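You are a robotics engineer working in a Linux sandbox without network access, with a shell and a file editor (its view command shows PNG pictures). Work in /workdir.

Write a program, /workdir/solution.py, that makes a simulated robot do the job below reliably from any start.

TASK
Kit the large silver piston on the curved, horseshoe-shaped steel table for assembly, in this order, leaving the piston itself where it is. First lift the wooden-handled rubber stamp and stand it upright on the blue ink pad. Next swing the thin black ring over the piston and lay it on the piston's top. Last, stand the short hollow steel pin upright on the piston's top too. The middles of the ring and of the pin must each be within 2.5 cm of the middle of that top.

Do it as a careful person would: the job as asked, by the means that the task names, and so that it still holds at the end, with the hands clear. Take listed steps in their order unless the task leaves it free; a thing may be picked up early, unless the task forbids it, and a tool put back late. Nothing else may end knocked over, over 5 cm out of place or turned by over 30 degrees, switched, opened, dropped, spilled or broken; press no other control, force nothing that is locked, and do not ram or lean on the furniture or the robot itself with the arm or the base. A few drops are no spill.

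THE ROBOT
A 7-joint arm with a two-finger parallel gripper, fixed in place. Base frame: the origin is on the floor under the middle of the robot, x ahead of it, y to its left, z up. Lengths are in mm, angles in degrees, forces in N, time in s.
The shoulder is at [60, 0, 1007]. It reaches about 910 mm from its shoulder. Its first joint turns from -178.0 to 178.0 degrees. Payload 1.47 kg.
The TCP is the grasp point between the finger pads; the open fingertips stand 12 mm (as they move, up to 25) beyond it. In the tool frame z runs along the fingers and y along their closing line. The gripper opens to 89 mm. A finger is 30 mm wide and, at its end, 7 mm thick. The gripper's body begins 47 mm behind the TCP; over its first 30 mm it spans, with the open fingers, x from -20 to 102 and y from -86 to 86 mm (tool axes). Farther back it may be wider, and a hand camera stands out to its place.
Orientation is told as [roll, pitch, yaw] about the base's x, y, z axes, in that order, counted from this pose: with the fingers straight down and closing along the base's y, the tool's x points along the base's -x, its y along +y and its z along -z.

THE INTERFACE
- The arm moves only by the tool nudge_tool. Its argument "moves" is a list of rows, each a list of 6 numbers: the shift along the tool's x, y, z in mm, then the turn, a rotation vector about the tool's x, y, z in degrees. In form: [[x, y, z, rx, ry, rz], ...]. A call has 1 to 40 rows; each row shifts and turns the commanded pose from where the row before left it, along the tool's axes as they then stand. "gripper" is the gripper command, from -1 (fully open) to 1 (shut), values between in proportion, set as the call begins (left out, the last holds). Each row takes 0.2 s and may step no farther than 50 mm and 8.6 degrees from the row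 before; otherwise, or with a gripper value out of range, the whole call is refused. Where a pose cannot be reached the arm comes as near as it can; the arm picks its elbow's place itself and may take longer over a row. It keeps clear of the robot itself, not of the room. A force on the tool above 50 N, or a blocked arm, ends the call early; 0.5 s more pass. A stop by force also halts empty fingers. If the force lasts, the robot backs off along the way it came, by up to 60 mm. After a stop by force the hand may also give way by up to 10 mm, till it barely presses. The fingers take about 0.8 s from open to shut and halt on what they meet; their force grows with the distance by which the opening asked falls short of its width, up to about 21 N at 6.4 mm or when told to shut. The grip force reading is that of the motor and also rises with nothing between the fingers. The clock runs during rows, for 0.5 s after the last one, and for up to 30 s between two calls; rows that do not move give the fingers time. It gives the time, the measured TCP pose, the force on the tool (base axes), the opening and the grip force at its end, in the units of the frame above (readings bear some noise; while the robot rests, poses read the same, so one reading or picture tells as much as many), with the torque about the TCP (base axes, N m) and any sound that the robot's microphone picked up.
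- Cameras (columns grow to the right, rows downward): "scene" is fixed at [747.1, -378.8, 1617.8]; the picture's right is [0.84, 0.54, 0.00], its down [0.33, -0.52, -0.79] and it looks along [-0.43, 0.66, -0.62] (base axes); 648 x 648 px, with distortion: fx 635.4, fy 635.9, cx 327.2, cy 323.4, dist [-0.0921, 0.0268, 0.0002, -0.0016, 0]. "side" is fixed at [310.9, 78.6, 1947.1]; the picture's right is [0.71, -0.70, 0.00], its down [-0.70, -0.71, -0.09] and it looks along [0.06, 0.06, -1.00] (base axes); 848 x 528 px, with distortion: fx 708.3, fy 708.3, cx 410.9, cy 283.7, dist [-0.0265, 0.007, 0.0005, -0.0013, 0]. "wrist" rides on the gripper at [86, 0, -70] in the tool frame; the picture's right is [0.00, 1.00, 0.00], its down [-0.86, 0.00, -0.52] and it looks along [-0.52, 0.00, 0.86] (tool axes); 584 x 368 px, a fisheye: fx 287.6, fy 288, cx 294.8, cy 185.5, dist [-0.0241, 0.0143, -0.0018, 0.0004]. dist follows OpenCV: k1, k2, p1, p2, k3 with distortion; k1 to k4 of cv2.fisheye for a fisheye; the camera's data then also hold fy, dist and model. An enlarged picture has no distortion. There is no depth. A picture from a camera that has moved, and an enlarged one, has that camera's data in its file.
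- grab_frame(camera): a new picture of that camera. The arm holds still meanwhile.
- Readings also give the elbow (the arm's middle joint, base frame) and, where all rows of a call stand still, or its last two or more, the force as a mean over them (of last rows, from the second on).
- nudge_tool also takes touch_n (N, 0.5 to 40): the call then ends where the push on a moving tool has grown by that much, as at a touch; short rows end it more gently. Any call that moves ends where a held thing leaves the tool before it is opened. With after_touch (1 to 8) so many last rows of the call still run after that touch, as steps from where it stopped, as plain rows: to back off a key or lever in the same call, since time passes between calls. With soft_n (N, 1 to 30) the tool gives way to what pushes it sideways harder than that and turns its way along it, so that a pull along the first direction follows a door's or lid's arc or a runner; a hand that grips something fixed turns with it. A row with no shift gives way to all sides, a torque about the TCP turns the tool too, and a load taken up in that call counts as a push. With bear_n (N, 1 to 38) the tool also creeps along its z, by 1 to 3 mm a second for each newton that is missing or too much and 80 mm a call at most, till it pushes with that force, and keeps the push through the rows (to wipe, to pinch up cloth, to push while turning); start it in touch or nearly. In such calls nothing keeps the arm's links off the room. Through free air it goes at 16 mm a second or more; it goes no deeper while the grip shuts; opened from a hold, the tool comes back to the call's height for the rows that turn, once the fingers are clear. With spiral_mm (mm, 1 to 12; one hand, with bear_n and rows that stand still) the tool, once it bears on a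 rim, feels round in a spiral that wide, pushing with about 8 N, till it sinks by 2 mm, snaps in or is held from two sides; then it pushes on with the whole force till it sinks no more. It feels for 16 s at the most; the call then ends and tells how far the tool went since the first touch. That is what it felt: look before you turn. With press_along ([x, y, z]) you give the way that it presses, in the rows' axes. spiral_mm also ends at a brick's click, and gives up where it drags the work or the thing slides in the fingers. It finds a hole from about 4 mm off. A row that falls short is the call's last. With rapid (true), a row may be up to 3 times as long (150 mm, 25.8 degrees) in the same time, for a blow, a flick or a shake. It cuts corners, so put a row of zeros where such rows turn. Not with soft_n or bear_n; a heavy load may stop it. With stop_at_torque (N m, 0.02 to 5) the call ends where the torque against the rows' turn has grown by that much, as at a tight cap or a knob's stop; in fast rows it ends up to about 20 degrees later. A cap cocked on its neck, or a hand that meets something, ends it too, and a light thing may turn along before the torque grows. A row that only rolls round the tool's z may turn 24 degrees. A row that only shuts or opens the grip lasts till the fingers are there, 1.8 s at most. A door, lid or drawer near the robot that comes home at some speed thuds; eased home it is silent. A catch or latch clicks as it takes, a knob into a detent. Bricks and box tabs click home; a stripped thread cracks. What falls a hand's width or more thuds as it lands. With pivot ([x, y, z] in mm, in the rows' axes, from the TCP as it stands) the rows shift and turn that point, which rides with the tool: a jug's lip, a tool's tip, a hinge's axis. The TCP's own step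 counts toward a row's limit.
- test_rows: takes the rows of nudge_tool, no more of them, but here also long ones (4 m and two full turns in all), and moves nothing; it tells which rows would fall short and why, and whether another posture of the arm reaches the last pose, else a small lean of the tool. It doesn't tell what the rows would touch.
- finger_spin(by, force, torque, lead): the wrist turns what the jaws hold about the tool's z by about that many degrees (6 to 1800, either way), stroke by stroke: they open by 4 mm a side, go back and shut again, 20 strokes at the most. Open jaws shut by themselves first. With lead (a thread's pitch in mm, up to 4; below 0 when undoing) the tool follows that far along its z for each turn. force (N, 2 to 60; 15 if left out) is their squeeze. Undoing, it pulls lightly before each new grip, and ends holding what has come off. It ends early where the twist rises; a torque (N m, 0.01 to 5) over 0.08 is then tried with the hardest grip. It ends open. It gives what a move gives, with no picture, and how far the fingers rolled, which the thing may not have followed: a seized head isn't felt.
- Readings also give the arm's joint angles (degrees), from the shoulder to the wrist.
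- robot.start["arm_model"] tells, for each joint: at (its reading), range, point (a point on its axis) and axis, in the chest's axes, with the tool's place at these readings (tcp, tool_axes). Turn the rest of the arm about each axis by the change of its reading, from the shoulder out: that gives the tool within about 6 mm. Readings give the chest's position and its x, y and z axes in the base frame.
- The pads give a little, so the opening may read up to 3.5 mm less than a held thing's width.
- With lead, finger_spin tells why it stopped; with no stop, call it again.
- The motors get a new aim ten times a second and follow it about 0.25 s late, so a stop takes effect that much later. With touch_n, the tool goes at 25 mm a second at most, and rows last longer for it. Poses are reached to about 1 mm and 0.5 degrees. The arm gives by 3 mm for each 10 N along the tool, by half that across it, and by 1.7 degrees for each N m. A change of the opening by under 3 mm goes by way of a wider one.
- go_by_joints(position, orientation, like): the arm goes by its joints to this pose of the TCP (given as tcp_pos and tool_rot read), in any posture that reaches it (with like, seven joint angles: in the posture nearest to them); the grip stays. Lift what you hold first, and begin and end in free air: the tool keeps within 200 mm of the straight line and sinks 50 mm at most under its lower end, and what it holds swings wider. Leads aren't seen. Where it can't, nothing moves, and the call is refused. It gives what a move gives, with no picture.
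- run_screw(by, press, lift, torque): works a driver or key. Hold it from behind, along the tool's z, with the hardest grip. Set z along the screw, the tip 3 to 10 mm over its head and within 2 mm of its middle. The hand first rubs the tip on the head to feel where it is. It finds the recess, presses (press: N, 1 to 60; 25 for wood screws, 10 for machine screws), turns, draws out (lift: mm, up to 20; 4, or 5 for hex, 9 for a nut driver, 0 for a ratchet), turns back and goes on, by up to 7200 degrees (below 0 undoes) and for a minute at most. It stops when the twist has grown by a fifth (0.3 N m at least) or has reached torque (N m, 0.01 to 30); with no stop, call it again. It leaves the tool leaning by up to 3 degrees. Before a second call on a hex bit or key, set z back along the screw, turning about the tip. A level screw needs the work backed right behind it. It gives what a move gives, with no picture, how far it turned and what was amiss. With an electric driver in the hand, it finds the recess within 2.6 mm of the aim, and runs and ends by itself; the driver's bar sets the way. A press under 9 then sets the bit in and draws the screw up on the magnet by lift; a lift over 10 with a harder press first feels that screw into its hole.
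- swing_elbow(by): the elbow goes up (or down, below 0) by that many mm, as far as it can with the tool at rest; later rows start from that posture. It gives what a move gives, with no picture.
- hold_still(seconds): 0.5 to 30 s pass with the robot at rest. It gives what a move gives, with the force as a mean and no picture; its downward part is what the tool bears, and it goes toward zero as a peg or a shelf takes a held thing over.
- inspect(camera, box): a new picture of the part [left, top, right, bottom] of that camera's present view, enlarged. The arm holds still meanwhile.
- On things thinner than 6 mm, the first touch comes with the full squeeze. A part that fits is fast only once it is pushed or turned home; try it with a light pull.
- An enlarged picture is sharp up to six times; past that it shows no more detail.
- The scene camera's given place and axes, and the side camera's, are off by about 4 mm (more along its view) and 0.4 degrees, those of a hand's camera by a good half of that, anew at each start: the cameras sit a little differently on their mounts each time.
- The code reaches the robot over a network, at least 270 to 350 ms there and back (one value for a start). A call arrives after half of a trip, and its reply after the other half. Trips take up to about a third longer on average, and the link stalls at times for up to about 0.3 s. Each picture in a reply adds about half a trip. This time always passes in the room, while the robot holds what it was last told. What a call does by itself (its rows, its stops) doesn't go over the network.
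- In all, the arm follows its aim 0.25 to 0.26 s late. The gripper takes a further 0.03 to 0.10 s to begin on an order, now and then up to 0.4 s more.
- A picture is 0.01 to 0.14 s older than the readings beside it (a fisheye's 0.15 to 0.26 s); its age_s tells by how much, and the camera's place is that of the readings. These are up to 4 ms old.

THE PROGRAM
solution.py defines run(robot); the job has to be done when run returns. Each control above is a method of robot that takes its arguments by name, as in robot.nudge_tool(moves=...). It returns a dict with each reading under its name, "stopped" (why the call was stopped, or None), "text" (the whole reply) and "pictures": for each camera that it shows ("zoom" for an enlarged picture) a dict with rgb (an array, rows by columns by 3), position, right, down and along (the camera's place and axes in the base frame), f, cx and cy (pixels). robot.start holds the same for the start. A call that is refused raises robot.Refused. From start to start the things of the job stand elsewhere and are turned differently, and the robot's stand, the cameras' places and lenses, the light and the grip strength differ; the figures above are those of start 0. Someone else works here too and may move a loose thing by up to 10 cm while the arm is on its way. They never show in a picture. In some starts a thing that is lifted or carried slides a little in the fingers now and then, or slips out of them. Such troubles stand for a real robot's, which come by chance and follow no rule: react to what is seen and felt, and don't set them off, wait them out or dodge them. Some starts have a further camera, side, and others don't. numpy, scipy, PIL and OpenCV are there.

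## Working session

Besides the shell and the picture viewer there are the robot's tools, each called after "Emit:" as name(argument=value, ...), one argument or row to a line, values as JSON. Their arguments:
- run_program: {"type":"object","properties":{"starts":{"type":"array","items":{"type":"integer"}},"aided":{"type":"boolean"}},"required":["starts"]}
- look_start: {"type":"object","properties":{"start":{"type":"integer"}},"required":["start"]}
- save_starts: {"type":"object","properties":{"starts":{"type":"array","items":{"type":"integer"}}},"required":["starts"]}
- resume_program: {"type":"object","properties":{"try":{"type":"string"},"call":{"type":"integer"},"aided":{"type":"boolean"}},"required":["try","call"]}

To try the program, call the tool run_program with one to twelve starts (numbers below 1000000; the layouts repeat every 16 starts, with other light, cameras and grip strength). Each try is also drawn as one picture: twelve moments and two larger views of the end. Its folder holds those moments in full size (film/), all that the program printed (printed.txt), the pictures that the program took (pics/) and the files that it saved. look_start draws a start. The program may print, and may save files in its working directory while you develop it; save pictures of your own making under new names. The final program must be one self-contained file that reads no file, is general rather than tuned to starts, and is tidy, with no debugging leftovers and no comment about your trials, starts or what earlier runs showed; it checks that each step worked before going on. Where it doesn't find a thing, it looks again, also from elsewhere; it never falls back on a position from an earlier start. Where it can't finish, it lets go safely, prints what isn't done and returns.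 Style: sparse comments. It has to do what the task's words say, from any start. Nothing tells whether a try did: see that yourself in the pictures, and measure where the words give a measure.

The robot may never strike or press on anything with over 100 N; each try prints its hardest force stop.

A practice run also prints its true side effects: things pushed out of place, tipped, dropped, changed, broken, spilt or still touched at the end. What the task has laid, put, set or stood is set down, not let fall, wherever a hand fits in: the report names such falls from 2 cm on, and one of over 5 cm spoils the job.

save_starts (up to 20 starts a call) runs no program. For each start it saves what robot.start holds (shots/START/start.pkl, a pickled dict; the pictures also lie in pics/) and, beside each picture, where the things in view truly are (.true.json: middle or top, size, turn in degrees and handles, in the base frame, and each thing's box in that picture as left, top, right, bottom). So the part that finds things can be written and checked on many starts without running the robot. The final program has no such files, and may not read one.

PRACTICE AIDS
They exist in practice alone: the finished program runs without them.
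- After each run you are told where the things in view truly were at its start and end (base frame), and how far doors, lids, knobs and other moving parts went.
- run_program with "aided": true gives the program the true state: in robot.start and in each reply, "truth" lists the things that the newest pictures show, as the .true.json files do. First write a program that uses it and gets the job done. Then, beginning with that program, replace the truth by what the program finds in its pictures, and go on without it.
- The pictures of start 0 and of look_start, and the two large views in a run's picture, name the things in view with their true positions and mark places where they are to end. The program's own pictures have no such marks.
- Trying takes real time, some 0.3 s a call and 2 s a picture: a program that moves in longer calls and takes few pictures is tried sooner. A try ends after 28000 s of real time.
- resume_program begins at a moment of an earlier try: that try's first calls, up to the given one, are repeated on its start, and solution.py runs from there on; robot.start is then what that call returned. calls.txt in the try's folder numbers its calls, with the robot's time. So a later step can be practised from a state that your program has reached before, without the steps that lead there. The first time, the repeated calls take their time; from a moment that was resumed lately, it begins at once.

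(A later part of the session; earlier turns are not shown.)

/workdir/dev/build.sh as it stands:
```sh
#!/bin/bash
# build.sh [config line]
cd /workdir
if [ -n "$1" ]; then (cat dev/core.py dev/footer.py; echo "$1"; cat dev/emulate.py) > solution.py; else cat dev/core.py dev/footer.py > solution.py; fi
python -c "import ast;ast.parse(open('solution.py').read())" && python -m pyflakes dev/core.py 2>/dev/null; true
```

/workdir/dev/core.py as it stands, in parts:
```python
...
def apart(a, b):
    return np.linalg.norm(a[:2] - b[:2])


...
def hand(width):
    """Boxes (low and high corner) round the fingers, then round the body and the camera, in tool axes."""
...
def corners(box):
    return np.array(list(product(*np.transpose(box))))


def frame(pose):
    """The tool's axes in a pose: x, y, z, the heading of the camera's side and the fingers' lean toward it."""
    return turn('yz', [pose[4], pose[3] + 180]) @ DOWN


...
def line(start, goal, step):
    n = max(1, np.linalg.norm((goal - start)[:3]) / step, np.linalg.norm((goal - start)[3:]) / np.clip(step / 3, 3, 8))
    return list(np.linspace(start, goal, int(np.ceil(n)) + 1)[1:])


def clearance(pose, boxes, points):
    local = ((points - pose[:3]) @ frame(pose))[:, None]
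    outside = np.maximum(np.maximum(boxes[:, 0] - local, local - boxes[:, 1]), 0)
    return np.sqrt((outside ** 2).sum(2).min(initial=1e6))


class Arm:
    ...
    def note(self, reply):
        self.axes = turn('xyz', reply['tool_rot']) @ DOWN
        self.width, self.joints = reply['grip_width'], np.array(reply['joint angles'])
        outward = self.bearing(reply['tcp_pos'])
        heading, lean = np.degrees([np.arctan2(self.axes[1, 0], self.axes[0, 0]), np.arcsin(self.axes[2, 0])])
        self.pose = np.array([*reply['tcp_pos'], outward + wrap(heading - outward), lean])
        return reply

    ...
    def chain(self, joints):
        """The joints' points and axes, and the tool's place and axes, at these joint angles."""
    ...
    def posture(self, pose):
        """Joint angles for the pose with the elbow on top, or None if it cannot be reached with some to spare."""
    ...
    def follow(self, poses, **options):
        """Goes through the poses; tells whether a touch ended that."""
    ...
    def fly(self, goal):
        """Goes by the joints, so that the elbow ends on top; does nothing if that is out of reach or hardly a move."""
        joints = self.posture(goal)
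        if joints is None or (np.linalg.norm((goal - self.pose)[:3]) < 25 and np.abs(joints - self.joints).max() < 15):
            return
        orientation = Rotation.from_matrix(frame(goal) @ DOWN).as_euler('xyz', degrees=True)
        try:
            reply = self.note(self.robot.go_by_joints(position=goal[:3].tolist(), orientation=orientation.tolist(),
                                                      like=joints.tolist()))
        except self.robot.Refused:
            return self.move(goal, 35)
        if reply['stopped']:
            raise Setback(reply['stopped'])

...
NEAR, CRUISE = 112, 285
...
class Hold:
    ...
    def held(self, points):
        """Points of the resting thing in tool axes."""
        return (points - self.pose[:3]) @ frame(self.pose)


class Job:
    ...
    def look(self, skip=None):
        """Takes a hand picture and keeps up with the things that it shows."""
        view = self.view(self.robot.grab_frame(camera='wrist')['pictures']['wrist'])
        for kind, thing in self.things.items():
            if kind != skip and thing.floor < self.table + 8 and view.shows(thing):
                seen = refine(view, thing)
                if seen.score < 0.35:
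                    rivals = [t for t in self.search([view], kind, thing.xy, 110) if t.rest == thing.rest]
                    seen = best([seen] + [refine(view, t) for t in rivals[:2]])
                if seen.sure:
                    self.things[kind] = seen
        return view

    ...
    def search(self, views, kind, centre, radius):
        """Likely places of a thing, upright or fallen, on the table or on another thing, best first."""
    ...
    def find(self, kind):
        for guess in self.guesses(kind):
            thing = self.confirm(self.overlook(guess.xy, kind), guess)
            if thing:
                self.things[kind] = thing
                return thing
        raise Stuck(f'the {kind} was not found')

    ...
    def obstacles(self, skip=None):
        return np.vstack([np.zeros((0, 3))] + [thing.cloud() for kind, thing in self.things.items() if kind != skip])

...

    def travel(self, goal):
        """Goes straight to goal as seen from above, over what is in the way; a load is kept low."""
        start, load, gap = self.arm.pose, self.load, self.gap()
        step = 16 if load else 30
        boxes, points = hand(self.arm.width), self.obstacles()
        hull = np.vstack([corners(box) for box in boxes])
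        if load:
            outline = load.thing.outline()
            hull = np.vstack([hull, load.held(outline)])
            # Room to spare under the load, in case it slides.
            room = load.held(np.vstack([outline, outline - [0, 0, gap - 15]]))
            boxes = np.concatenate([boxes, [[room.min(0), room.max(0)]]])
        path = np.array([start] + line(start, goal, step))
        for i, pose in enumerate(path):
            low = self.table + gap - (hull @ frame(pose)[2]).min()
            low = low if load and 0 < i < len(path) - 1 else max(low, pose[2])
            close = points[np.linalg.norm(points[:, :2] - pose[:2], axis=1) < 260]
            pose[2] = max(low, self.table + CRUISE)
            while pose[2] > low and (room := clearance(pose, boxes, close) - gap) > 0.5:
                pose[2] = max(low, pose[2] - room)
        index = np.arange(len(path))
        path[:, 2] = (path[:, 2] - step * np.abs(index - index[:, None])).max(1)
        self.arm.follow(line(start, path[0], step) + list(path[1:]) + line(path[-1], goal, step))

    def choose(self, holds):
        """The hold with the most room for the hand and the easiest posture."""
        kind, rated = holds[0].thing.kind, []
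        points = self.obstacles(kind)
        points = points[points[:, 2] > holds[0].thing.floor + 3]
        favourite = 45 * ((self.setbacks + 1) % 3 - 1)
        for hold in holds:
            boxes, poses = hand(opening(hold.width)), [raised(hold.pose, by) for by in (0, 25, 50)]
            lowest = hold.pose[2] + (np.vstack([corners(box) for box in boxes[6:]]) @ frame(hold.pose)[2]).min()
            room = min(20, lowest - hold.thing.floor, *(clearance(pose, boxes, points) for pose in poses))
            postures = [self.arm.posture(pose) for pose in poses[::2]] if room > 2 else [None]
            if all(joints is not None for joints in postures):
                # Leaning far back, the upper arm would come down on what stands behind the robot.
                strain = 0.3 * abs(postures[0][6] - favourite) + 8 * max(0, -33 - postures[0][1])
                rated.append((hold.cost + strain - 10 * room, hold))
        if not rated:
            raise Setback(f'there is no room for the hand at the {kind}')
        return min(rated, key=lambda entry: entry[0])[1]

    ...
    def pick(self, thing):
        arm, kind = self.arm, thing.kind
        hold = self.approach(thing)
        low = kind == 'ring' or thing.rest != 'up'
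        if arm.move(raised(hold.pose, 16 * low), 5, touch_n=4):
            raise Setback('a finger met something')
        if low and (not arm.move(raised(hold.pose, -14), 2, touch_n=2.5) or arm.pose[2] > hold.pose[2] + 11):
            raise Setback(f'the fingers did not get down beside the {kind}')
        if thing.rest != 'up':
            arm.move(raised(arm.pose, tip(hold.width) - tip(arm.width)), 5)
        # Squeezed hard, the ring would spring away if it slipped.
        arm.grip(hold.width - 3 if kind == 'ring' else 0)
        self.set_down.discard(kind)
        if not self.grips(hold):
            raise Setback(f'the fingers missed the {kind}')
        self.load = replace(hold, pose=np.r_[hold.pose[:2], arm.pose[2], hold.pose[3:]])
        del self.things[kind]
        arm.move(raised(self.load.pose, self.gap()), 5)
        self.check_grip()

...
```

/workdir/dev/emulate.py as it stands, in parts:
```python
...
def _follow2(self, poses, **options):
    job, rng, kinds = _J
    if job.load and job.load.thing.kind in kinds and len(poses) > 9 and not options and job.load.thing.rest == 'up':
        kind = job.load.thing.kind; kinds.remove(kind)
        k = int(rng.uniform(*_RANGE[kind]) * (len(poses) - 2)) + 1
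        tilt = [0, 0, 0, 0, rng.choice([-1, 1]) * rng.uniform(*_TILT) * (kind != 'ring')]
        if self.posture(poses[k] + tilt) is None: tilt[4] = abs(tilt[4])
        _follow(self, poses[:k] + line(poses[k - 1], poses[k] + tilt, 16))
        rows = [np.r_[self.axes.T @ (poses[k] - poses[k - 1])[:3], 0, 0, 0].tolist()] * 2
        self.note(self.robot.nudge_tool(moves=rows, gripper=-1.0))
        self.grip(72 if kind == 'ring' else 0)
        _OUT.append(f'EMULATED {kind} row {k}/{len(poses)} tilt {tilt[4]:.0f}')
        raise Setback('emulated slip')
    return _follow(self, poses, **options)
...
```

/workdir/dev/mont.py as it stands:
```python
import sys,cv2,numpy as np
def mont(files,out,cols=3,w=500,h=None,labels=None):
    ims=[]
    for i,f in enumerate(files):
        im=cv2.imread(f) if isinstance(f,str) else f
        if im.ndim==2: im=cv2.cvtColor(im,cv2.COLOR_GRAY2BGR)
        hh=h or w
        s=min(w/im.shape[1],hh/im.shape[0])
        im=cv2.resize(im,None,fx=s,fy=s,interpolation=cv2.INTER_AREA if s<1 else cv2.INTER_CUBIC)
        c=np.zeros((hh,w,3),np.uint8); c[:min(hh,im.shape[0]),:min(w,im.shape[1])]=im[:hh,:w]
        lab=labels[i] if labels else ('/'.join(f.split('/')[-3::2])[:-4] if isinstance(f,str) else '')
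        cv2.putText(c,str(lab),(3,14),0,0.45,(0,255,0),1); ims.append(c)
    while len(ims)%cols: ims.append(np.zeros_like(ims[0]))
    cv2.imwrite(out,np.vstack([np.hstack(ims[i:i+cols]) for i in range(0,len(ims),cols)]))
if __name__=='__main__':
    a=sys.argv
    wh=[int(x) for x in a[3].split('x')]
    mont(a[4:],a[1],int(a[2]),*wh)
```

View /tmp/m.png

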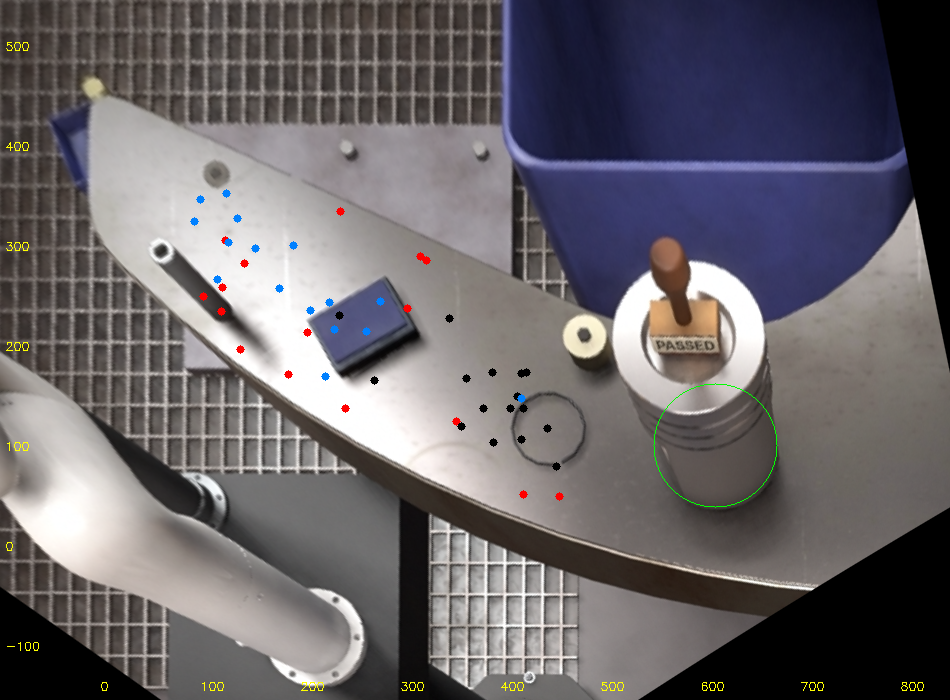

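```bash
cd /workdir && python - <<'EOF'
s = open('dev/core.py').read()
i = s.index('    def travel(self, goal):'); j = s.index('    def choose(self')
s = s[:i] + '''    def route(self, goal, step):
        """A straight way; but a load meets or leaves the piston on the ring's side, well over the table, and unturning."""
        start, piston, via = self.arm.pose, self.things.get('piston'), []
        if self.load:
            near, far = sorted((start, goal), key=lambda pose: apart(pose, piston.xy))
            if apart(near, piston.xy) < 80 and apart(far, piston.xy) > 230:
                way = self.places[0] - piston.xy
                via = [np.r_[piston.xy + 170 * way / np.linalg.norm(way), near[2:]]]
        stops = [np.r_[pose[:2], start[2], pose[3:]] if self.load else pose for pose in (start, *via, goal)]
        return np.array([start] + [pose for a, b in zip(stops, stops[1:]) for pose in line(a, b, step)])

    def travel(self, goal):
        """Goes to goal over what is in the way; a load is kept low."""
        start, load, gap = self.arm.pose, self.load, self.gap()
        step, climb = (18, 42) if load else (30, 35)
        boxes, points = hand(self.arm.width), self.obstacles()
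        hull = np.vstack([corners(box) for box in boxes])
        if load:
            outline = load.thing.outline()
            hull = np.vstack([hull, load.held(outline)])
            # Room to spare under the load, in case it slides.
            room = load.held(np.vstack([outline, outline - [0, 0, gap - 15]]))
            boxes = np.concatenate([boxes, [[room.min(0), room.max(0)]]])
        path = self.route(goal, step)
        path[-1, 2] = goal[2]
        for i, pose in enumerate(path):
            low = self.table + gap - (hull @ frame(pose)[2]).min()
            low = low if load and 0 < i < len(path) - 1 else max(low, pose[2])
            close = points[np.linalg.norm(points[:, :2] - pose[:2], axis=1) < 260]
            pose[2] = max(low, self.table + CRUISE)
            while pose[2] > low and (room := clearance(pose, boxes, close) - gap) > 0.5:
                pose[2] = max(low, pose[2] - room)
        index = np.arange(len(path))
        path[:, 2] = (path[:, 2] - climb * np.abs(index - index[:, None])).max(1)
        self.arm.follow(line(start, path[0], 30) + list(path[1:]) + line(path[-1], goal, step))

''' + s[j:]
open('dev/core.py', 'w').write(s)
e = open('dev/emulate.py').read()
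e = e.replace("        if self.posture(poses[k] + tilt)", "        if poses[k][2] > job.table + 115: tilt[4] *= 0.2\n        if self.posture(poses[k] + tilt)")
e = e.replace("(poses[k] - poses[k - 1])[:3], 0, 0, 0]", "((poses[k] - poses[k - 1])[:3] * [1, 1, 0]), 0, 0, 0]")
open('dev/emulate.py', 'w').write(e)
EOF
dev/build.sh "_SEED=0; _KINDS=['stamp','ring','pin']; _RANGE={'stamp':(0.05,0.95),'ring':(0.3,1),'pin':(0.2,1)}; _TILT=(15,35)"
```

```text
(no output)
```

Emit:
run_program(
  starts=[34,35,36,37,38,39,40,41],
  aided=true,
)

```text
start 34: the program ran to its end; ended at 377 s after 181 calls; force stops 0; side effects: none; picture: runs/016_start34/film.png
truly, at the start (base frame, mm): rubber stamp middle [665.0, 105.0, 1103.0], turned 0.0 degrees; ink pad middle [330.0, 249.0, 951.0], turned 126.0 degrees; piston ring middle [460.0, 142.0, 947.0], turned -141.0 degrees; large piston middle [665.0, 105.0, 1007.0], turned 25.0 degrees; piston pin middle [175.0, 310.0, 975.0], turned -85.0 degrees
truly, at the end (base frame, mm): rubber stamp middle [333.0, 252.0, 993.0], turned 124.0 degrees; ink pad middle [330.0, 249.0, 951.0], turned 126.0 degrees; piston ring middle [669.0, 100.0, 1071.0], turned 140.0 degrees; large piston middle [665.0, 105.0, 1007.0], turned 25.0 degrees; piston pin middle [668.0, 105.0, 1097.0], turned -175.0 degrees
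cpu 70 put_on:emulated slip'); put_on: 12: the held thing left the tool;; put_on:emulated slip')

start 35: the program ran to its end; ended at 486 s after 232 calls; force stops 0; side effects: gauge is still touched; stamp is still touched; picture: runs/016_start35/film.png
truly, at the start (base frame, mm): rubber stamp middle [665.0, 105.0, 1103.0], turned 0.0 degrees; ink pad middle [229.0, 262.0, 951.0], turned -46.0 degrees; piston ring middle [442.0, 178.0, 947.0], turned 130.0 degrees; large piston middle [665.0, 105.0, 1007.0], turned 25.0 degrees; piston pin middle [376.0, 290.0, 975.0], turned 31.0 degrees
truly, at the end (base frame, mm): rubber stamp middle [340.0, 196.0, 1001.0], turned 78.0 degrees; ink pad middle [229.0, 262.0, 951.0], turned -46.0 degrees; piston ring middle [442.0, 178.0, 947.0], turned 130.0 degrees; large piston middle [665.0, 105.0, 1007.0], turned 25.0 degrees; piston pin middle [376.0, 290.0, 975.0], turned 31.0 degrees
Not done: the stamp on the pad, the ring on the piston, the pin on the piston (stopped in row 4: the arm was blocked (forearm on something outside); the commanded pose is now the measured one).
The hand could not be drawn clear (stopped in row 4: the arm was blocked (forearm on something outside); the commanded pose is now the measured one).
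cpu 67 put_on:emulated slip'); put_on_table:there is no room for the hand at t; put_on_table:there is no room for the hand at t; put_on_table: 16: the held thing left the tool;; put_on_table: 19: the arm was blocked (forearm ; put_on_table: 3: the arm was blocked (forearm o; put_on_table: 3: the arm was blocked (forearm o

start 36: the program ran to its end; ended at 335 s after 166 calls; force stops 0; side effects: piston ring was let fall 2 cm into its place; picture: runs/016_start36/film.png
truly, at the start (base frame, mm): rubber stamp middle [665.0, 105.0, 1103.0], turned 0.0 degrees; ink pad middle [178.0, 308.0, 951.0], turned -136.0 degrees; piston ring middle [506.0, 84.0, 947.0], turned 48.0 degrees; large piston middle [665.0, 105.0, 1007.0], turned 25.0 degrees; piston pin middle [357.0, 242.0, 975.0], turned 6.0 degrees
truly, at the end (base frame, mm): rubber stamp middle [188.0, 308.0, 993.0], turned 16.0 degrees; ink pad middle [178.0, 308.0, 951.0], turned -136.0 degrees; piston ring middle [668.0, 105.0, 1071.0], turned 65.0 degrees; large piston middle [665.0, 105.0, 1007.0], turned 25.0 degrees; piston pin middle [664.0, 106.0, 1097.0], turned -143.0 degrees
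cpu 73 put_on:emulated slip'); put_on:emulated slip'); put_on:emulated slip')

start 37: the program ran to its end; ended at 253 s after 121 calls; force stops 0; side effects: none; picture: runs/016_start37/film.png
truly, at the start (base frame, mm): rubber stamp middle [665.0, 105.0, 1103.0], turned 0.0 degrees; ink pad middle [176.0, 357.0, 951.0], turned 158.0 degrees; piston ring middle [416.0, 172.0, 947.0], turned -76.0 degrees; large piston middle [665.0, 105.0, 1007.0], turned 25.0 degrees; piston pin middle [153.0, 254.0, 975.0], turned 40.0 degrees; small piston middle [500.0, -310.0, 932.0], turned -10.0 degrees; parts scale middle [300.0, -380.0, 909.0], turned 0.0 degrees; small piston middle [615.0, -315.0, 932.0], turned -3.0 degrees
truly, at the end (base frame, mm): rubber stamp middle [172.0, 357.0, 993.0], turned -23.0 degrees; ink pad middle [176.0, 357.0, 951.0], turned 158.0 degrees; piston ring middle [665.0, 105.0, 1071.0], turned -132.0 degrees; large piston middle [665.0, 105.0, 1007.0], turned 25.0 degrees; piston pin middle [153.0, 254.0, 975.0], turned 40.0 degrees
Not done: the ring on the piston, the pin on the piston (the ring could not be put on the piston).
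The hand could not be drawn clear (the arm fell short).
cpu 37 put_on:emulated slip'); put_on: 11: the held thing left the tool;; pick:the grip is lost'); find:the arm fell short'); find:the arm fell short'); find:the arm fell short'); find:the arm fell short'); find:the arm fell short'); find:the arm fell short'); find:the arm fell short'); find:the arm fell short'); find:the arm fell short')

start 38: the program ran to its end; ended at 338 s after 179 calls; force stops 0; side effects: pin tipped; picture: runs/016_start38/film.png
truly, at the start (base frame, mm): rubber stamp middle [615.0, 105.0, 1103.0], turned 0.0 degrees; ink pad middle [155.0, 302.0, 951.0], turned 51.0 degrees; piston ring middle [383.0, 142.0, 947.0], turned -10.0 degrees; large piston middle [615.0, 105.0, 1007.0], turned 25.0 degrees; piston pin middle [240.0, 339.0, 975.0], turned -109.0 degrees; small piston middle [450.0, -310.0, 932.0], turned -10.0 degrees; small piston middle [565.0, -315.0, 932.0], turned -3.0 degrees
truly, at the end (base frame, mm): rubber stamp middle [160.0, 297.0, 993.0], turned -13.0 degrees; ink pad middle [155.0, 302.0, 951.0], turned 51.0 degrees; piston ring middle [616.0, 102.0, 1071.0], turned 121.0 degrees; large piston middle [615.0, 105.0, 1007.0], turned 25.0 degrees; piston pin middle [616.0, 102.0, 1097.0], turned 34.0 degrees
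cpu 46 put_on:emulated slip'); put_on:emulated slip'); put_on:emulated slip')

start 39: the program ran to its end; ended at 204 s after 112 calls; force stops 0; side effects: none; picture: runs/016_start39/film.png
truly, at the start (base frame, mm): rubber stamp middle [615.0, 105.0, 1103.0], turned 0.0 degrees; ink pad middle [100.0, 351.0, 951.0], turned -6.0 degrees; piston ring middle [426.0, 178.0, 947.0], turned -114.0 degrees; large piston middle [615.0, 105.0, 1007.0], turned 25.0 degrees; piston pin middle [320.0, 294.0, 975.0], turned -109.0 degrees
truly, at the end (base frame, mm): rubber stamp middle [98.0, 355.0, 993.0], turned -9.0 degrees; ink pad middle [100.0, 351.0, 951.0], turned -6.0 degrees; piston ring middle [583.0, 121.0, 1072.0], turned -129.0 degrees; large piston middle [615.0, 105.0, 1007.0], turned 25.0 degrees; piston pin middle [320.0, 294.0, 975.0], turned -109.0 degrees; small piston middle [565.0, -315.0, 932.0], turned -3.0 degrees; small piston middle [450.0, -310.0, 932.0], turned -10.0 degrees; small piston middle [680.0, -310.0, 932.0], turned 4.0 degrees; small piston middle [795.0, -315.0, 932.0], turned 11.0 degrees
truly, parts that move: parts scale tare button slides from 0 (shut) to 2 (open) mm: -0 at the start, -0 to -0 on the way, -0 at the end
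Not done: the ring on the piston, the pin on the piston (the ring was not found).
cpu 41 put_on:emulated slip'); put_on:emulated slip'); find:the ring was not found')

start 40: the program ran to its end; ended at 478 s after 231 calls; force stops 0; side effects: stamp tipped; picture: runs/016_start40/film.png
truly, at the start (base frame, mm): rubber stamp middle [665.0, 105.0, 1103.0], turned 0.0 degrees; ink pad middle [243.0, 305.0, 951.0], turned 127.0 degrees; piston ring middle [399.0, 232.0, 947.0], turned 132.0 degrees; large piston middle [665.0, 105.0, 1007.0], turned 25.0 degrees; piston pin middle [509.0, 54.0, 975.0], turned -11.0 degrees; gauge plunger middle [40.0, -340.0, 1122.0], slid to -0.0 (shut 0.0, open 28.0); small piston middle [500.0, -310.0, 932.0], turned -10.0 degrees; height gauge middle [40.0, -300.0, 1025.0], turned 0.0 degrees; parts scale middle [300.0, -380.0, 909.0], turned 0.0 degrees
truly, at the end (base frame, mm): rubber stamp middle [441.0, 136.0, 966.0], turned 170.0 degrees; ink pad middle [243.0, 305.0, 951.0], turned 127.0 degrees; piston ring middle [406.0, 228.0, 947.0], turned 131.0 degrees; large piston middle [665.0, 105.0, 1007.0], turned 25.0 degrees; piston pin middle [509.0, 54.0, 975.0], turned -11.0 degrees
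truly, parts that move: gauge plunger slides from 0 (shut) to 28 (open) mm: -0 at the start, -0 to -0 on the way, -0 at the end
Not done: the stamp on the pad, the ring on the piston, the pin on the piston (the stamp could not be put on the pad).
cpu 42 put_on:emulated slip')

start 41: the program ran to its end; ended at 553 s after 268 calls; force stops 0; side effects: none; picture: runs/016_start41/film.png
truly, at the start (base frame, mm): rubber stamp middle [665.0, 105.0, 1103.0], turned 0.0 degrees; ink pad middle [275.0, 174.0, 951.0], turned -177.0 degrees; piston ring middle [467.0, 154.0, 947.0], turned 166.0 degrees; large piston middle [665.0, 105.0, 1007.0], turned 25.0 degrees; piston pin middle [473.0, 56.0, 975.0], turned 179.0 degrees
truly, at the end (base frame, mm): rubber stamp middle [275.0, 170.0, 993.0], turned -12.0 degrees; ink pad middle [275.0, 174.0, 951.0], turned -177.0 degrees; piston ring middle [666.0, 108.0, 1070.0], turned 17.0 degrees; large piston middle [665.0, 106.0, 1007.0], turned 25.0 degrees; piston pin middle [664.0, 106.0, 1097.0], turned -143.0 degrees
cpu 78 put_on:emulated slip'); put_on:emulated slip'); put_on:emulated slip'); pick:there is no room for the hand at t
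```

```bash
cd /workdir && cat > dev/log.py <<'EOF'
import sys, re
# log.py run first_call last_call [kind]
lines = open(f'/workdir/runs/{sys.argv[1]}/out.txt').read().split('\n')
a, b = int(sys.argv[2]), int(sys.argv[3]); kind = sys.argv[4] if len(sys.argv) > 4 else None
brief = len(sys.argv) > 5
n = 0
for l in lines:
    m = re.match(r'\s*#(\d+)', l)
    if m: n = int(m.group(1))
    if not a <= n <= b: continue
    l = l.strip()
    if 'grab_frame' in l or 'inspect' in l or l.startswith('> lower') or l.startswith('> let_go') or l.startswith('!! lower'): continue
    if l.startswith('refine'):
        if brief or (kind and f'<{kind}' not in l): continue
        l = 'refine ' + l.split(' = ')[1]
    if l.startswith('choose'): l = 'choose ' + l.split(') = ')[-1]
    if l.startswith('confirm'): l = 'confirm ' + l.split('(view, ')[1]
    if l.startswith('search'): l = 'search ' + l.split(' = ')[1]
    if l.startswith('!! choose') or l.startswith('find('): continue
    if l.startswith('#'):
        if brief and '|' not in l: continue
        l = re.sub(r'position=\[.*?\] ', '', l).replace('nudge_tool moves=', 'n').replace('go_by_joints', 'fly').replace('gripper=', 'g').replace('touch_n=', 'T')
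        l = re.sub(r' t[\d.]+ ', ' ', l).replace('stopped in row', 'row').replace('the force on the tool changed by as much as was asked', 'touch').replace('the commanded pose is now', '')
    l = re.sub(r'(\d)\.\d(?=[,\]> ])', r'\1', l).replace(', ', ',')
    l = re.sub(r' [\d.]+s$', '', l)
    print(l[:170])
EOF
grep -n "EMUL\|!! p" runs/016_start35/out.txt | cut -c1-80 | head; python dev/log.py 016_start35 23 235 stamp brief | head -120
```

```text
69:EMULATED stamp row 2/29 tilt 3
70: !! put_on(pad) Setback('emulated slip')
108: !! put_on_table() Setback('there is no room for the hand at the stamp')
112:  !! put_on_table() Setback('there is no room for the hand at the stamp')
423: !! put_on_table() Setback('stopped in row 16: the held thing left the tool;
507: !! put_on_table() Setback('stopped in row 19: the arm was blocked (forearm 
512:  !! put_on_table() Setback('stopped in row 3: the arm was blocked (forearm 
521:  !! put_on_table() Setback('stopped in row 3: the arm was blocked (forearm 
TRUE rubber stamp [635,117,1148] yaw 0 tilt 3 rel [0,0,-19]
TRUE rubber stamp [705,119,1089] yaw 175 tilt 102 rel [103,-7,-79]
EMULATED stamp row 2/29 tilt 3
!! put_on(pad) Setback('emulated slip')
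> find(stamp)
search [<stamp end 724,116 z1069 yaw0 s0.67>,<stamp side 724,118 z1069 yaw15 s0.54>,<stamp end 699,35 z946 yaw285 s0.41> ..32]
confirm <stamp end 724,116 z1069 yaw0 s0.67>) = <stamp end 725,121 z1069 yaw6 s0.72>
> pick(<stamp end 725,121 z1069 yaw6 s0.72>)
choose H[722,121,1095,6,38]w28sw0
choose H[721,121,1095,6,38]w28sw0
#41 n16 T2 [721,121,1096] [0,37,-173] F0 w58.0/0 j[11,12,0,97,-6,34,9] | row 10: the force on the tool changed by as much as was ask
TRUE rubber stamp [705,121,1114] yaw 174 tilt 102 rel [-17,-0,-11]
> put_on_table()
!! put_on_table() Setback('there is no room for the hand at the stamp')
> put_on_table()
!! put_on_table() Setback('there is no room for the hand at the stamp')
#45 n40 T2 [722,120,1099] [0,37,-173] F0 w28.3/28 j[11,12,0,96,-6,34,8] | row 11: the force on the tool changed by as much as was ask
TRUE rubber stamp [705,119,1089] yaw 177 tilt 102 rel [-17,-1,-10]
> find(stamp)
search [<stamp end 724,116 z1069 yaw0 s0.51>,<stamp side 724,118 z1069 yaw15 s0.41>,<stamp up 704,120 z1069 yaw165 s0.29> ..25]
confirm <stamp end 724,116 z1069 yaw0 s0.51>) = <stamp end 725,121 z1069 yaw6 s0.73>
> pick(<stamp end 725,121 z1069 yaw6 s0.73>)
choose H[727,121,1094,6,21]w28sw0
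choose H[728,122,1094,6,21]w28sw0
#59 n15 T2 [728,122,1094] [0,21,-173] F0 w57.8/0 j[11,25,0,70,-2,64,5] | row 11: the force on the tool changed by as much as was ask
TRUE rubber stamp [705,120,1113] yaw 176 tilt 102 rel [-22,-2,-10]
> put_on_table()
choose H[360,236,975,68,21]w28sw0
TRUE rubber stamp [352,216,991] yaw -122 tilt 102 rel [-8,-21,-9]
TRUE rubber stamp [352,214,990] yaw -122 tilt 102 rel [-8,-21,-10]
#65 n19 T2 [361,235,974] [0,21,-111] F0 w28.0/28 j[40,-30,-7,150,12,43,-42] | row 15: the force on the tool changed by as much as was ask
TRUE rubber stamp [353,214,966] yaw -118 tilt 108 rel [-8,-21,-8]
> find(stamp)
confirm <stamp end 359,234 z946 yaw68 s1.00>) = <stamp end 362,234 z946 yaw68 s0.78>
> pick(<stamp end 362,234 z946 yaw68 s0.78>)
choose H[363,236,971,68,21]w28sw0
choose H[362,236,971,68,21]w28sw0
#77 n15 T2 [362,235,970] [0,21,-112] F0 w57.9/0 j[32,-29,1,150,18,44,-47] | row 10: the force on the tool changed by as much as was ask
TRUE rubber stamp [351,213,979] yaw 65 tilt 79 rel [-10,-23,-19]
> put_on_table()
choose H[345,238,974,89,21]w28sw0
TRUE rubber stamp [344,213,981] yaw 87 tilt 79 rel [-1,-24,-19]
#83 n20 T2 [346,238,980] [0,21,-90] F-0 w28.5/28 j[37,-28,-6,146,19,52,-68] | row 12: the force on the tool changed by as much as was ask
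TRUE rubber stamp [345,214,969] yaw -94 tilt 101 rel [-1,-24,-11]
TRUE rubber stamp [346,219,966] yaw -94 tilt 107 rel [-0,-19,-14]
> find(stamp)
confirm <stamp end 345,236 z946 yaw90 s1.00>) = <stamp end 348,240 z946 yaw87 s0.79>
> pick(<stamp end 348,240 z946 yaw87 s0.79>)
choose H[348,242,971,86,21]w28sw0
choose H[347,242,971,86,21]w28sw0
#95 n15 T2 [348,242,970] [-0,21,-93] F0 w57.8/0 j[30,-27,2,146,24,51,-69] | row 11: the force on the tool changed by as much as was ask
TRUE rubber stamp [344,218,979] yaw 83 tilt 77 rel [-2,-24,-19]
> put_on_table()
choose H[347,243,974,50,21]w28sw0
TRUE rubber stamp [332,226,979] yaw 50 tilt 80 rel [-15,-17,-20]
#101 n20 T2 [347,243,976] [-0,20,-130] F1 w28.4/28 j[21,-35,17,152,22,43,-27] | row 14: the force on the tool changed by as much as was ask
TRUE rubber stamp [332,227,966] yaw -134 tilt 107 rel [-15,-16,-10]
> find(stamp)
confirm <stamp end 346,242 z946 yaw50 s1.00>) = <stamp end 347,242 z946 yaw47 s0.76>
> pick(<stamp end 347,242 z946 yaw47 s0.76>)
choose H[348,244,971,47,21]w28sw0
choose H[347,244,971,47,21]w28sw0
#112 n16 T2 [347,244,970] [0,21,-132] F0 w58.1/0 j[42,-33,-2,154,2,38,-9] | row 10: the force on the tool changed by as much as was ask
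TRUE rubber stamp [331,225,992] yaw -132 tilt 107 rel [-16,-17,-7]
> put_on_table()
choose H[364,228,974,66,21]w28sw0
TRUE rubber stamp [355,206,990] yaw -112 tilt 104 rel [-9,-22,-8]
#118 n19 T2 [363,228,973] [-0,20,-112] F0 w27.9/28 j[48,-31,-15,150,6,43,-37] | row 15: the force on the tool changed by as much as was ask
TRUE rubber stamp [354,206,966] yaw -113 tilt 107 rel [-9,-22,-7]
> find(stamp)
confirm <stamp end 363,226 z946 yaw67 s1.00>) = <stamp end 362,225 z946 yaw70 s0.77>
> pick(<stamp end 362,225 z946 yaw70 s0.77>)
choose H[363,227,971,69,21]w28sw0
choose H[362,227,971,69,21]w28sw0
#130 n15 T2 [361,227,970] [0,21,-110] F0 w57.6/0 j[30,-30,2,150,20,45,-51] | row 10: the force on the tool changed by as much as was ask
TRUE rubber stamp [355,207,991] yaw -109 tilt 108 rel [-8,-20,-7]
> put_on_table()
choose H[363,229,973,66,21]w28sw0
TRUE rubber stamp [354,208,989] yaw -114 tilt 103 rel [-9,-21,-9]
TRUE rubber stamp [356,209,989] yaw -113 tilt 103 rel [-8,-21,-8]
#136 n18 T2 [364,229,973] [-0,20,-113] F0 w28.1/27 j[29,-30,3,149,19,45,-47] | row 15: the force on the tool changed by as much as was ask
TRUE rubber stamp [355,208,966] yaw -114 tilt 107 rel [-9,-21,-7]
> find(stamp)
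confirm <stamp end 363,227 z946 yaw67 s1.00>) = <stamp end 364,227 z946 yaw67 s0.77>
> pick(<stamp end 364,227 z946 yaw67 s0.77>)
choose H[365,229,971,66,21]w28sw0
choose H[365,230,971,66,21]w28sw0
#148 n16 T2 [365,229,970] [0,21,-112] F0 w57.5/0 j[30,-30,1,150,19,44,-48] | row 11: the force on the tool changed by as much as was ask
TRUE rubber stamp [355,209,992] yaw -115 tilt 108 rel [-9,-21,-7]
> put_on_table()
choose H[365,232,973,67,21]w28sw0
TRUE rubber stamp [356,212,991] yaw -114 tilt 108 rel [-9,-21,-7]
TRUE rubber stamp [356,210,991] yaw -114 tilt 107 rel [-9,-22,-7]
#154 n19 T2 [365,231,974] [0,21,-112] F0 w28.0/28 j[30,-30,2,149,18,44,-47] | row 15: the force on the tool changed by as much as was ask
TRUE rubber stamp [356,210,966] yaw -114 tilt 107 rel [-9,-21,-8]
> find(stamp)
confirm <stamp end 364,230 z946 yaw67 s1.00>) = <stamp end 365,228 z946 yaw67 s0.77>
> pick(<stamp end 365,228 z946 yaw67 s0.77>)
choose H[366,230,971,67,21]w28sw0
choose H[366,231,971,67,21]w28sw0
#166 n15 T2 [365,232,970] [-0,21,-112] F0 w57.7/0 j[31,-29,1,149,19,44,-47] | row 10: the force on the tool changed by as much as was ask
TRUE rubber stamp [357,209,991] yaw -113 tilt 107 rel [-9,-22,-8]
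> put_on_table()
choose H[367,233,974,67,21]w28sw0
TRUE rubber stamp [358,211,989] yaw -113 tilt 107 rel [-9,-22,-9]
#172 n18 T2 [366,233,974] [0,21,-113] F0 w28.2/27 j[31,-29,2,149,18,44,-46] | row 14: the force on the tool changed by as much as was ask
TRUE rubber stamp [357,211,966] yaw -113 tilt 107 rel [-9,-22,-8]
> find(stamp)
confirm <stamp end 366,231 z946 yaw67 s1.00>) = <stamp end 366,230 z946 yaw67 s0.77>
> pick(<stamp end 366,230 z946 yaw67 s0.77>)
choose H[367,232,971,67,21]w28sw0
choose H[367,233,971,67,21]w28sw0
#184 n16 T2 [366,233,970] [0,21,-113] F0 w57.7/0 j[30,-29,2,149,18,44,-46] | row 11: the force on the tool changed by as much as was ask
TRUE rubber stamp [359,210,990] yaw -112 tilt 107 rel [-8,-22,-8]
> put_on_table()
choose H[368,234,974,67,21]w28sw0
TRUE rubber stamp [360,212,992] yaw -112 tilt 105 rel [-8,-22,-8]
#190 n20 T2 [367,234,973] [-0,21,-112] F0 w0.0/22 j[31,-29,1,149,19,44,-47] | row 16: the held thing left the tool; the commanded pose is
TRUE rubber stamp [322,145,966] yaw -102 tilt 107 rel [-45,-89,-7]
!! put_on_table() Setback('stopped in row 16: the held thing left the tool; the commanded pose is now the measured one')Exception ignored on flushing sys.stdout:
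BrokenPipeError: [Errno 32] Broken pipe
```

```bash
cd /workdir && python dev/log.py 016_start35 206 228 stamp | grep -v "refine\|search" | head -50
```

```text
#206 n15 T2 [329,171,967] [0,3,-102] F-0 w58.5/0 j[30,-32,1,147,4,63,-49] | row 10: the force on the tool changed by as much as was ask
#207 n1 [329,171,970] [0,3,-102] F0 w58.5/0 j[29,-32,1,146,4,63,-49]
#208 n4 g1 [329,171,971] [0,3,-102] F0 w29.1/27 j[30,-32,1,146,4,63,-49]
#209 n6 [329,173,995] [0,3,-102] F-0 w29.1/27 j[30,-33,1,143,4,68,-49]
TRUE rubber stamp [324,146,991] yaw -104 tilt 107 rel [-5,-27,-4]
> put_on_table()
choose H[336,192,971,25,4]w28sw0
#210 n11 [334,192,996] [-0,4,-154] F0 w29.1/27 j[18,-32,14,142,8,66,3]
TRUE rubber stamp [309,181,991] yaw -157 tilt 107 rel [-25,-11,-5]
#211 n1 [336,191,996] [0,3,-155] F-0 w29.1/28 j[18,-32,14,141,8,66,3]
TRUE rubber stamp [311,180,991] yaw -157 tilt 107 rel [-25,-11,-5]
#212 n19 T2 [337,191,971] [0,3,-155] F0 w29.1/27 j[18,-30,15,144,8,61,3] | row 15: the force on the tool changed by as much as was ask
TRUE rubber stamp [312,181,966] yaw -157 tilt 107 rel [-25,-10,-5]
#213 n4 g-0 [337,191,971] [0,3,-155] F-0 w57.9/0 j[18,-31,15,145,8,62,3]
#214 n5 [336,190,1016] [0,4,-155] F0 w57.9/0 j[18,-32,14,138,7,69,3]
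> find(stamp)
#215 n10 [337,190,1228] [-0,4,-155] F0 w57.9/0 j[16,-23,12,96,5,103,4]
#216 fly [334,191,1231] [0,12,-144] F0 w57.9/0 j[35,-29,0,103,0,94,0]
confirm <stamp end 329,189 z946 yaw25 s1.00>) = <stamp end 331,189 z946 yaw22 s0.75>
> pick(<stamp end 331,189 z946 yaw22 s0.75>)
choose H[332,189,972,22,-30]w28sw98
#219 fly [336,192,1231] [-0,-29,-158] F-0 w57.9/0 j[32,9,-1,60,7,140,12]
#220 n8 [329,188,1058] [0,-30,-157] F0 w57.9/0 j[31,-4,0,106,5,108,10]
choose H[333,190,972,22,-30]w28sw98
#222 n1 [334,189,1059] [0,-30,-158] F0 w57.9/0 j[31,-3,0,104,5,108,9]
#223 n15 T4 [333,190,987] [0,-30,-157] F0 w57.9/0 j[31,-2,0,115,4,97,9]
#224 n15 T2 [335,189,971] [0,-30,-157] F1 w57.9/0 j[31,-1,0,117,4,94,8] | row 11: the force on the tool changed by as much as was ask
#225 n1 [334,189,974] [0,-30,-157] F0 w57.9/0 j[31,-1,0,117,4,94,8]
#226 n4 g1 [334,189,974] [0,-30,-157] F0 w29.4/28 j[31,-1,0,117,4,94,8]
#227 n6 [333,190,999] [-0,-29,-157] F-0 w29.4/28 j[31,-2,0,114,5,98,8]
TRUE rubber stamp [312,181,991] yaw -159 tilt 107 rel [-21,-9,-8]
> put_on_table()
choose H[334,198,1000,97,68]w28sw0
#228 n23 [335,196,1033] [-0,43,-101] F-0 w29.4/28 j[50,-55,-30,159,14,44,-60] | the forearm leant on something,up to 30 N | row 19: the arm was blocked (forearm on someth
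TRUE rubber stamp [336,197,1008] yaw 79 tilt 33 rel [0,1,-25]
!! put_on_table() Setback('stopped in row 19: the arm was blocked (forearm on something outside); the commanded pose is now the measured one')
> put_on_table()
choose H[335,204,1000,87,68]w28sw0
```

View /workdir/runs/016_start35/film.png

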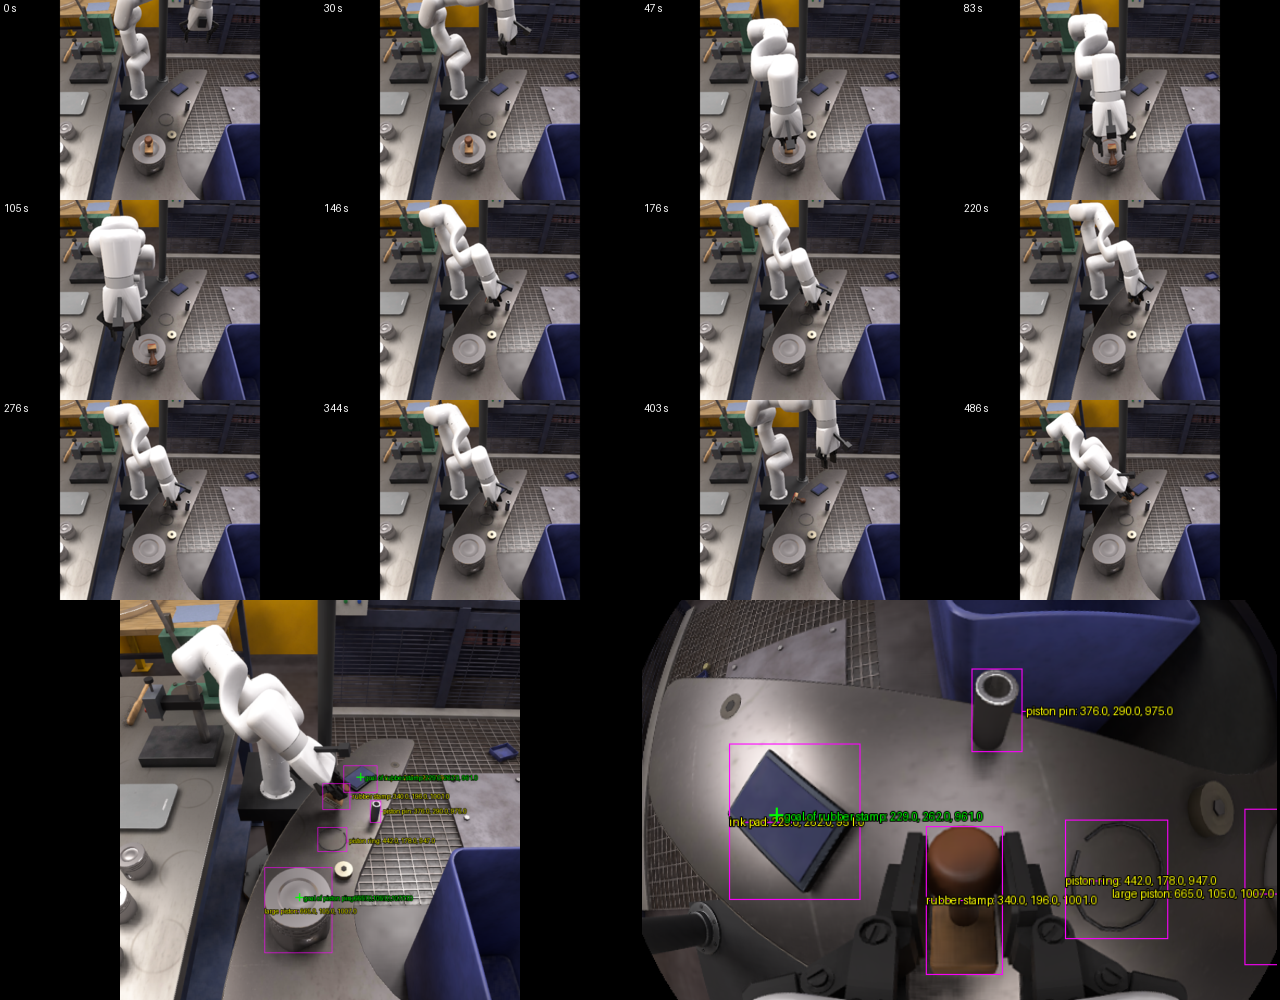

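```bash
cd /workdir && cat > dev/t6.py <<'EOF'
import sys, pickle, re, glob, numpy as np
sys.path.insert(0, 'dev')
from core import *
st = pickle.load(open('shots/0/start.pkl', 'rb'))
class R: start = st
arm = Arm(R)
print(arm.model['range'].tolist())
pairs = []
for f in glob.glob('runs/013*/out.txt') + glob.glob('runs/016_start35/out.txt'):
    prev = None
    for l in open(f):
        m = re.search(r'#\d+ (\w+) (.*?)t[\d.]+ (\[.*?\]) (\[.*?\]) F.*? j(\[.*?\])', l)
        if not m: continue
        arm.note(dict(tcp_pos=eval(m[3]), tool_rot=eval(m[4]), grip_width=0, **{'joint angles': eval(m[5])}))
        cur = (arm.pose.copy(), arm.joints.astype(float))
        if prev and m[1] == 'nudge_tool' and np.abs(cur[1] - prev[1]).max() > 25: pairs.append((prev, cur))
        prev = cur
def sim(j, poses, W, gain=0, ref=None):
    for pose in poses:
        for it in range(2):
            points, axes, place, tool = arm.chain(j)
            e = np.r_[pose[:3] - place, 200 * Rotation.from_matrix(frame(pose) @ tool.T).as_rotvec()]
            J = np.c_[np.cross(axes, place - points), 200 * axes].T
            Jp = W[:, None] * J.T @ np.linalg.inv(J * W @ J.T + 100 * np.eye(6))
            j = j + np.degrees(Jp @ e)
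            if gain: j = j + gain * (np.eye(7) - Jp @ J) @ (ref - j)
    return j
print(len(pairs))
for name, W in (('plain', np.ones(7)),):
    errs = []
    for (p0, j0), (p1, j1) in pairs:
        j = sim(j0, line(p0, p1, 18), W)
        errs.append(np.abs(j - j1).max())
        if abs(j1[2] - j0[2]) > 25: print(j0.astype(int), j1.astype(int), j.round().astype(int))
    print(name, np.percentile(errs, [50, 75, 90, 100]))
EOF
python dev/t6.py
```

```text
[[-175.0, 175.0], [-116.0, 118.0], [-175.0, 175.0], [-3.0, 181.0], [-175.0, 175.0], [-95.0, 178.0], [-175.0, 175.0]]
89
[12  9 -1 79  0 80  0] [ 19 -42  31 135   8  85  99] [ 20 -41  30 135   7  85 100]
[ 77 -29   3 134  -8  82 128] [ 63  17 -64  79  18  82 -11] [ 63  17 -65  79  18  82 -11]
[ 68 -32   2 137 -13  95 144] [ 58  16 -58  84  17  64 -10] [ 62  18 -63  84  21  64 -12]
[12  9 -1 79  0 80  0] [ 36 -37  42 129  13  76  67] [ 33 -39  44 129  15  77  64]
[11 21 -2 63  1 84  0] [ 33 -29  38 127   6  74  73] [ 34 -29  37 127   6  74  74]
[ 82 -28   2 134 -16  91 137] [ 51  19 -46  76  -1  72  40] [ 54  20 -50  76   1  72  39]
[-18 -32   1 136 -13  95 145] [  33  -26 -100   84  -33   68   19] [  35  -22 -106   84  -27   66   16]
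[ 68   2   4 120 -42  96 136] [ 67  -6 -39 114  24  93  50] [ 67  -6 -40 114  24  93  50]
[ 71 -30   0 135 -16  92 137] [ 55   6 -40  88 -14  71  47] [ 59   6 -44  88 -13  70  47]
[ 31  -2   0 114   5  98   8] [ 50 -55 -30 159  14  44 -60] [ 51 -56 -30 159  13  44 -59]
plain [ 0.89709093  1.42128878  3.12759272 15.16228165]
```

```bash
cd /workdir && for s in 015_start33 016_start34 016_start36 016_start38 016_start41; do echo $s; grep "TRUE piston pin\|EMULATED pin\|^find(pin)" runs/$s/out.txt | sed 's/ rel.*//; s/ *TRUE piston pin//' | awk '{k=$NF; if ($0 ~ /EMUL|find/ || (k-p)^2>400) print; if ($0 !~ /EMUL|find/) p=k}' | cut -c1-70 | tr '\n' ';'; echo; done; ls runs/016_start38/pics/*zoom.png | tr '\n' ' ' | sed 's/runs.016_start38.pics.//g'
```

```text
015_start33
find(pin) = <pin up 204.4,217.4 z941.7 yaw0 s0.88> 2.2s;find(pin) = <pin up 203.8,217.4 z941.7 yaw0 s0.87> 0.1s; [468.0, 138.0, 1072.0] yaw 114.0 tilt 27; [414.0, 154.0, 956.0] yaw -136.0 tilt 90;EMULATED pin row 18/30 tilt -27;find(pin) = <pin side 388.5,132.7 z941.7 yaw135 s0.78> 2.4s; [382.0, 141.0, 999.0] yaw 96.0 tilt 1;find(pin) = <pin up 378.6,141.6 z941.7 yaw134 s0.89> 0.1s;find(pin) = <pin up 610.2,110.2 z1064.7 yaw151 s0.73> 0.1s;find(pin) = <pin up 610.8,109.6 z1064.7 yaw151 s0.71> 0.1s;
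016_start34
find(pin) = <pin up 177.3,309.9 z944.9 yaw0 s0.87> 2.5s;find(pin) = <pin up 177.3,309.9 z944.9 yaw0 s0.87> 0.2s;EMULATED pin row 29/33 tilt -5;find(pin) = <pin up 620.5,100.5 z1067.9 yaw0 s0.70> 27.8s;find(pin) = <pin up 669.9,102.3 z1067.9 yaw-0 s0.63> 0.1s;find(pin) = <pin up 669.9,102.3 z1067.9 yaw-0 s0.65> 0.1s;
016_start36
find(pin) = <pin up 355.6,242.3 z941.9 yaw0 s0.88> 2.8s;find(pin) = <pin up 355.0,241.7 z941.9 yaw0 s0.88> 0.1s; [497.0, 89.0, 1007.0] yaw -25.0 tilt 29; [484.0, 71.0, 956.0] yaw -39.0 tilt 90;EMULATED pin row 12/24 tilt 30;find(pin) = <pin side 483.6,69.7 z941.9 yaw51 s0.83> 31.0s; [491.0, 88.0, 999.0] yaw -141.0 tilt 1;find(pin) = <pin up 487.6,89.7 z941.9 yaw122 s0.89> 0.1s;find(pin) = <pin up 662.4,106.7 z1064.9 yaw120 s0.66> 0.1s;find(pin) = <pin up 663.0,106.7 z1064.9 yaw120 s0.67> 0.1s;
016_start38
find(pin) = <pin up 245.2,341.3 z940.1 yaw0 s0.83> 2.5s;find(pin) = <pin up 245.2,341.3 z940.1 yaw0 s0.83> 0.2s; [411.0, 199.0, 956.0] yaw 147.0 tilt 90;EMULATED pin row 13/29 tilt -17;find(pin) = <pin side 417.9,197.3 z940.1 yaw57 s0.83> 2.2s; [379.0, 193.0, 1002.0] yaw 54.0 tilt 180;find(pin) = <pin up 384.0,191.6 z940.1 yaw-139 s0.89> 0.2s;find(pin) = <pin up 621.4,98.1 z1063.1 yaw-159 s0.79> 0.1s;find(pin) = <pin up 621.4,98.1 z1063.1 yaw-159 s0.75> 0.1s;
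016_start41
find(pin) = <pin up 475.1,57.5 z945.9 yaw0 s0.89> 2.7s;find(pin) = <pin up 474.5,57.5 z945.9 yaw0 s0.87> 0.1s; [604.0, 50.0, 975.0] yaw 47.0 tilt 133; [619.0, 40.0, 956.0] yaw 57.0 tilt 90;EMULATED pin row 11/14 tilt 4;find(pin) = <pin side 619.7,40.5 z945.9 yaw150 s0.60> 29.2s;find(pin) = <pin side 618.5,38.1 z945.9 yaw156 s0.54> 0.2s;find(pin) = <pin side 510.5,75.8 z945.9 yaw189 s0.90> 0.1s;find(pin) = <pin side 483.9,90.1 z945.9 yaw162 s0.89> 0.1s; [471.0, 88.0, 998.0] yaw -151.0 tilt 1;find(pin) = <pin up 472.3,90.5 z945.9 yaw-48 s0.90> 0.1s;find(pin) = <pin up 665.5,107.5 z1068.9 yaw-40 s0.70> 0.1s;find(pin) = <pin up 665.5,107.5 z1068.9 yaw-40 s0.70> 0.1s;
004_zoom.png 008_zoom.png 012_zoom.png 016_zoom.png 019_zoom.png 045_zoom.png 068_zoom.png 071_zoom.png 097_zoom.png 100_zoom.png 103_zoom.png 120_zoom.png 141_zoom.png 145_zoom.png 165_zoom.png 186_zoom.png 203_zoom.png 206_zoom.png 209_zoom.png 211_zoom.png 
```

```bash
cd /workdir && ls runs/016_start41/pics/*zoom.png runs/016_start36/pics/*zoom.png | sed 's/runs.016_start//; s/pics.//; s/_zoom.png//' | tr '\n' ' '; python dev/mont.py /tmp/m.png 3 400x400 runs/016_start38/pics/145_zoom.png runs/016_start38/pics/186_zoom.png runs/016_start38/pics/165_zoom.png
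```

```text
36/004 36/007 36/012 36/016 36/019 36/043 36/068 36/071 36/096 36/100 36/123 36/125 36/128 36/146 36/167 36/186 36/190 36/193 36/195 41/004 41/007 41/011 41/016 41/019 41/044 41/069 41/092 41/113 41/116 41/140 41/143 41/165 41/168 41/190 41/192 41/195 41/211 41/219 41/241 41/261 41/281 41/298 41/301 41/304 41/306 
```

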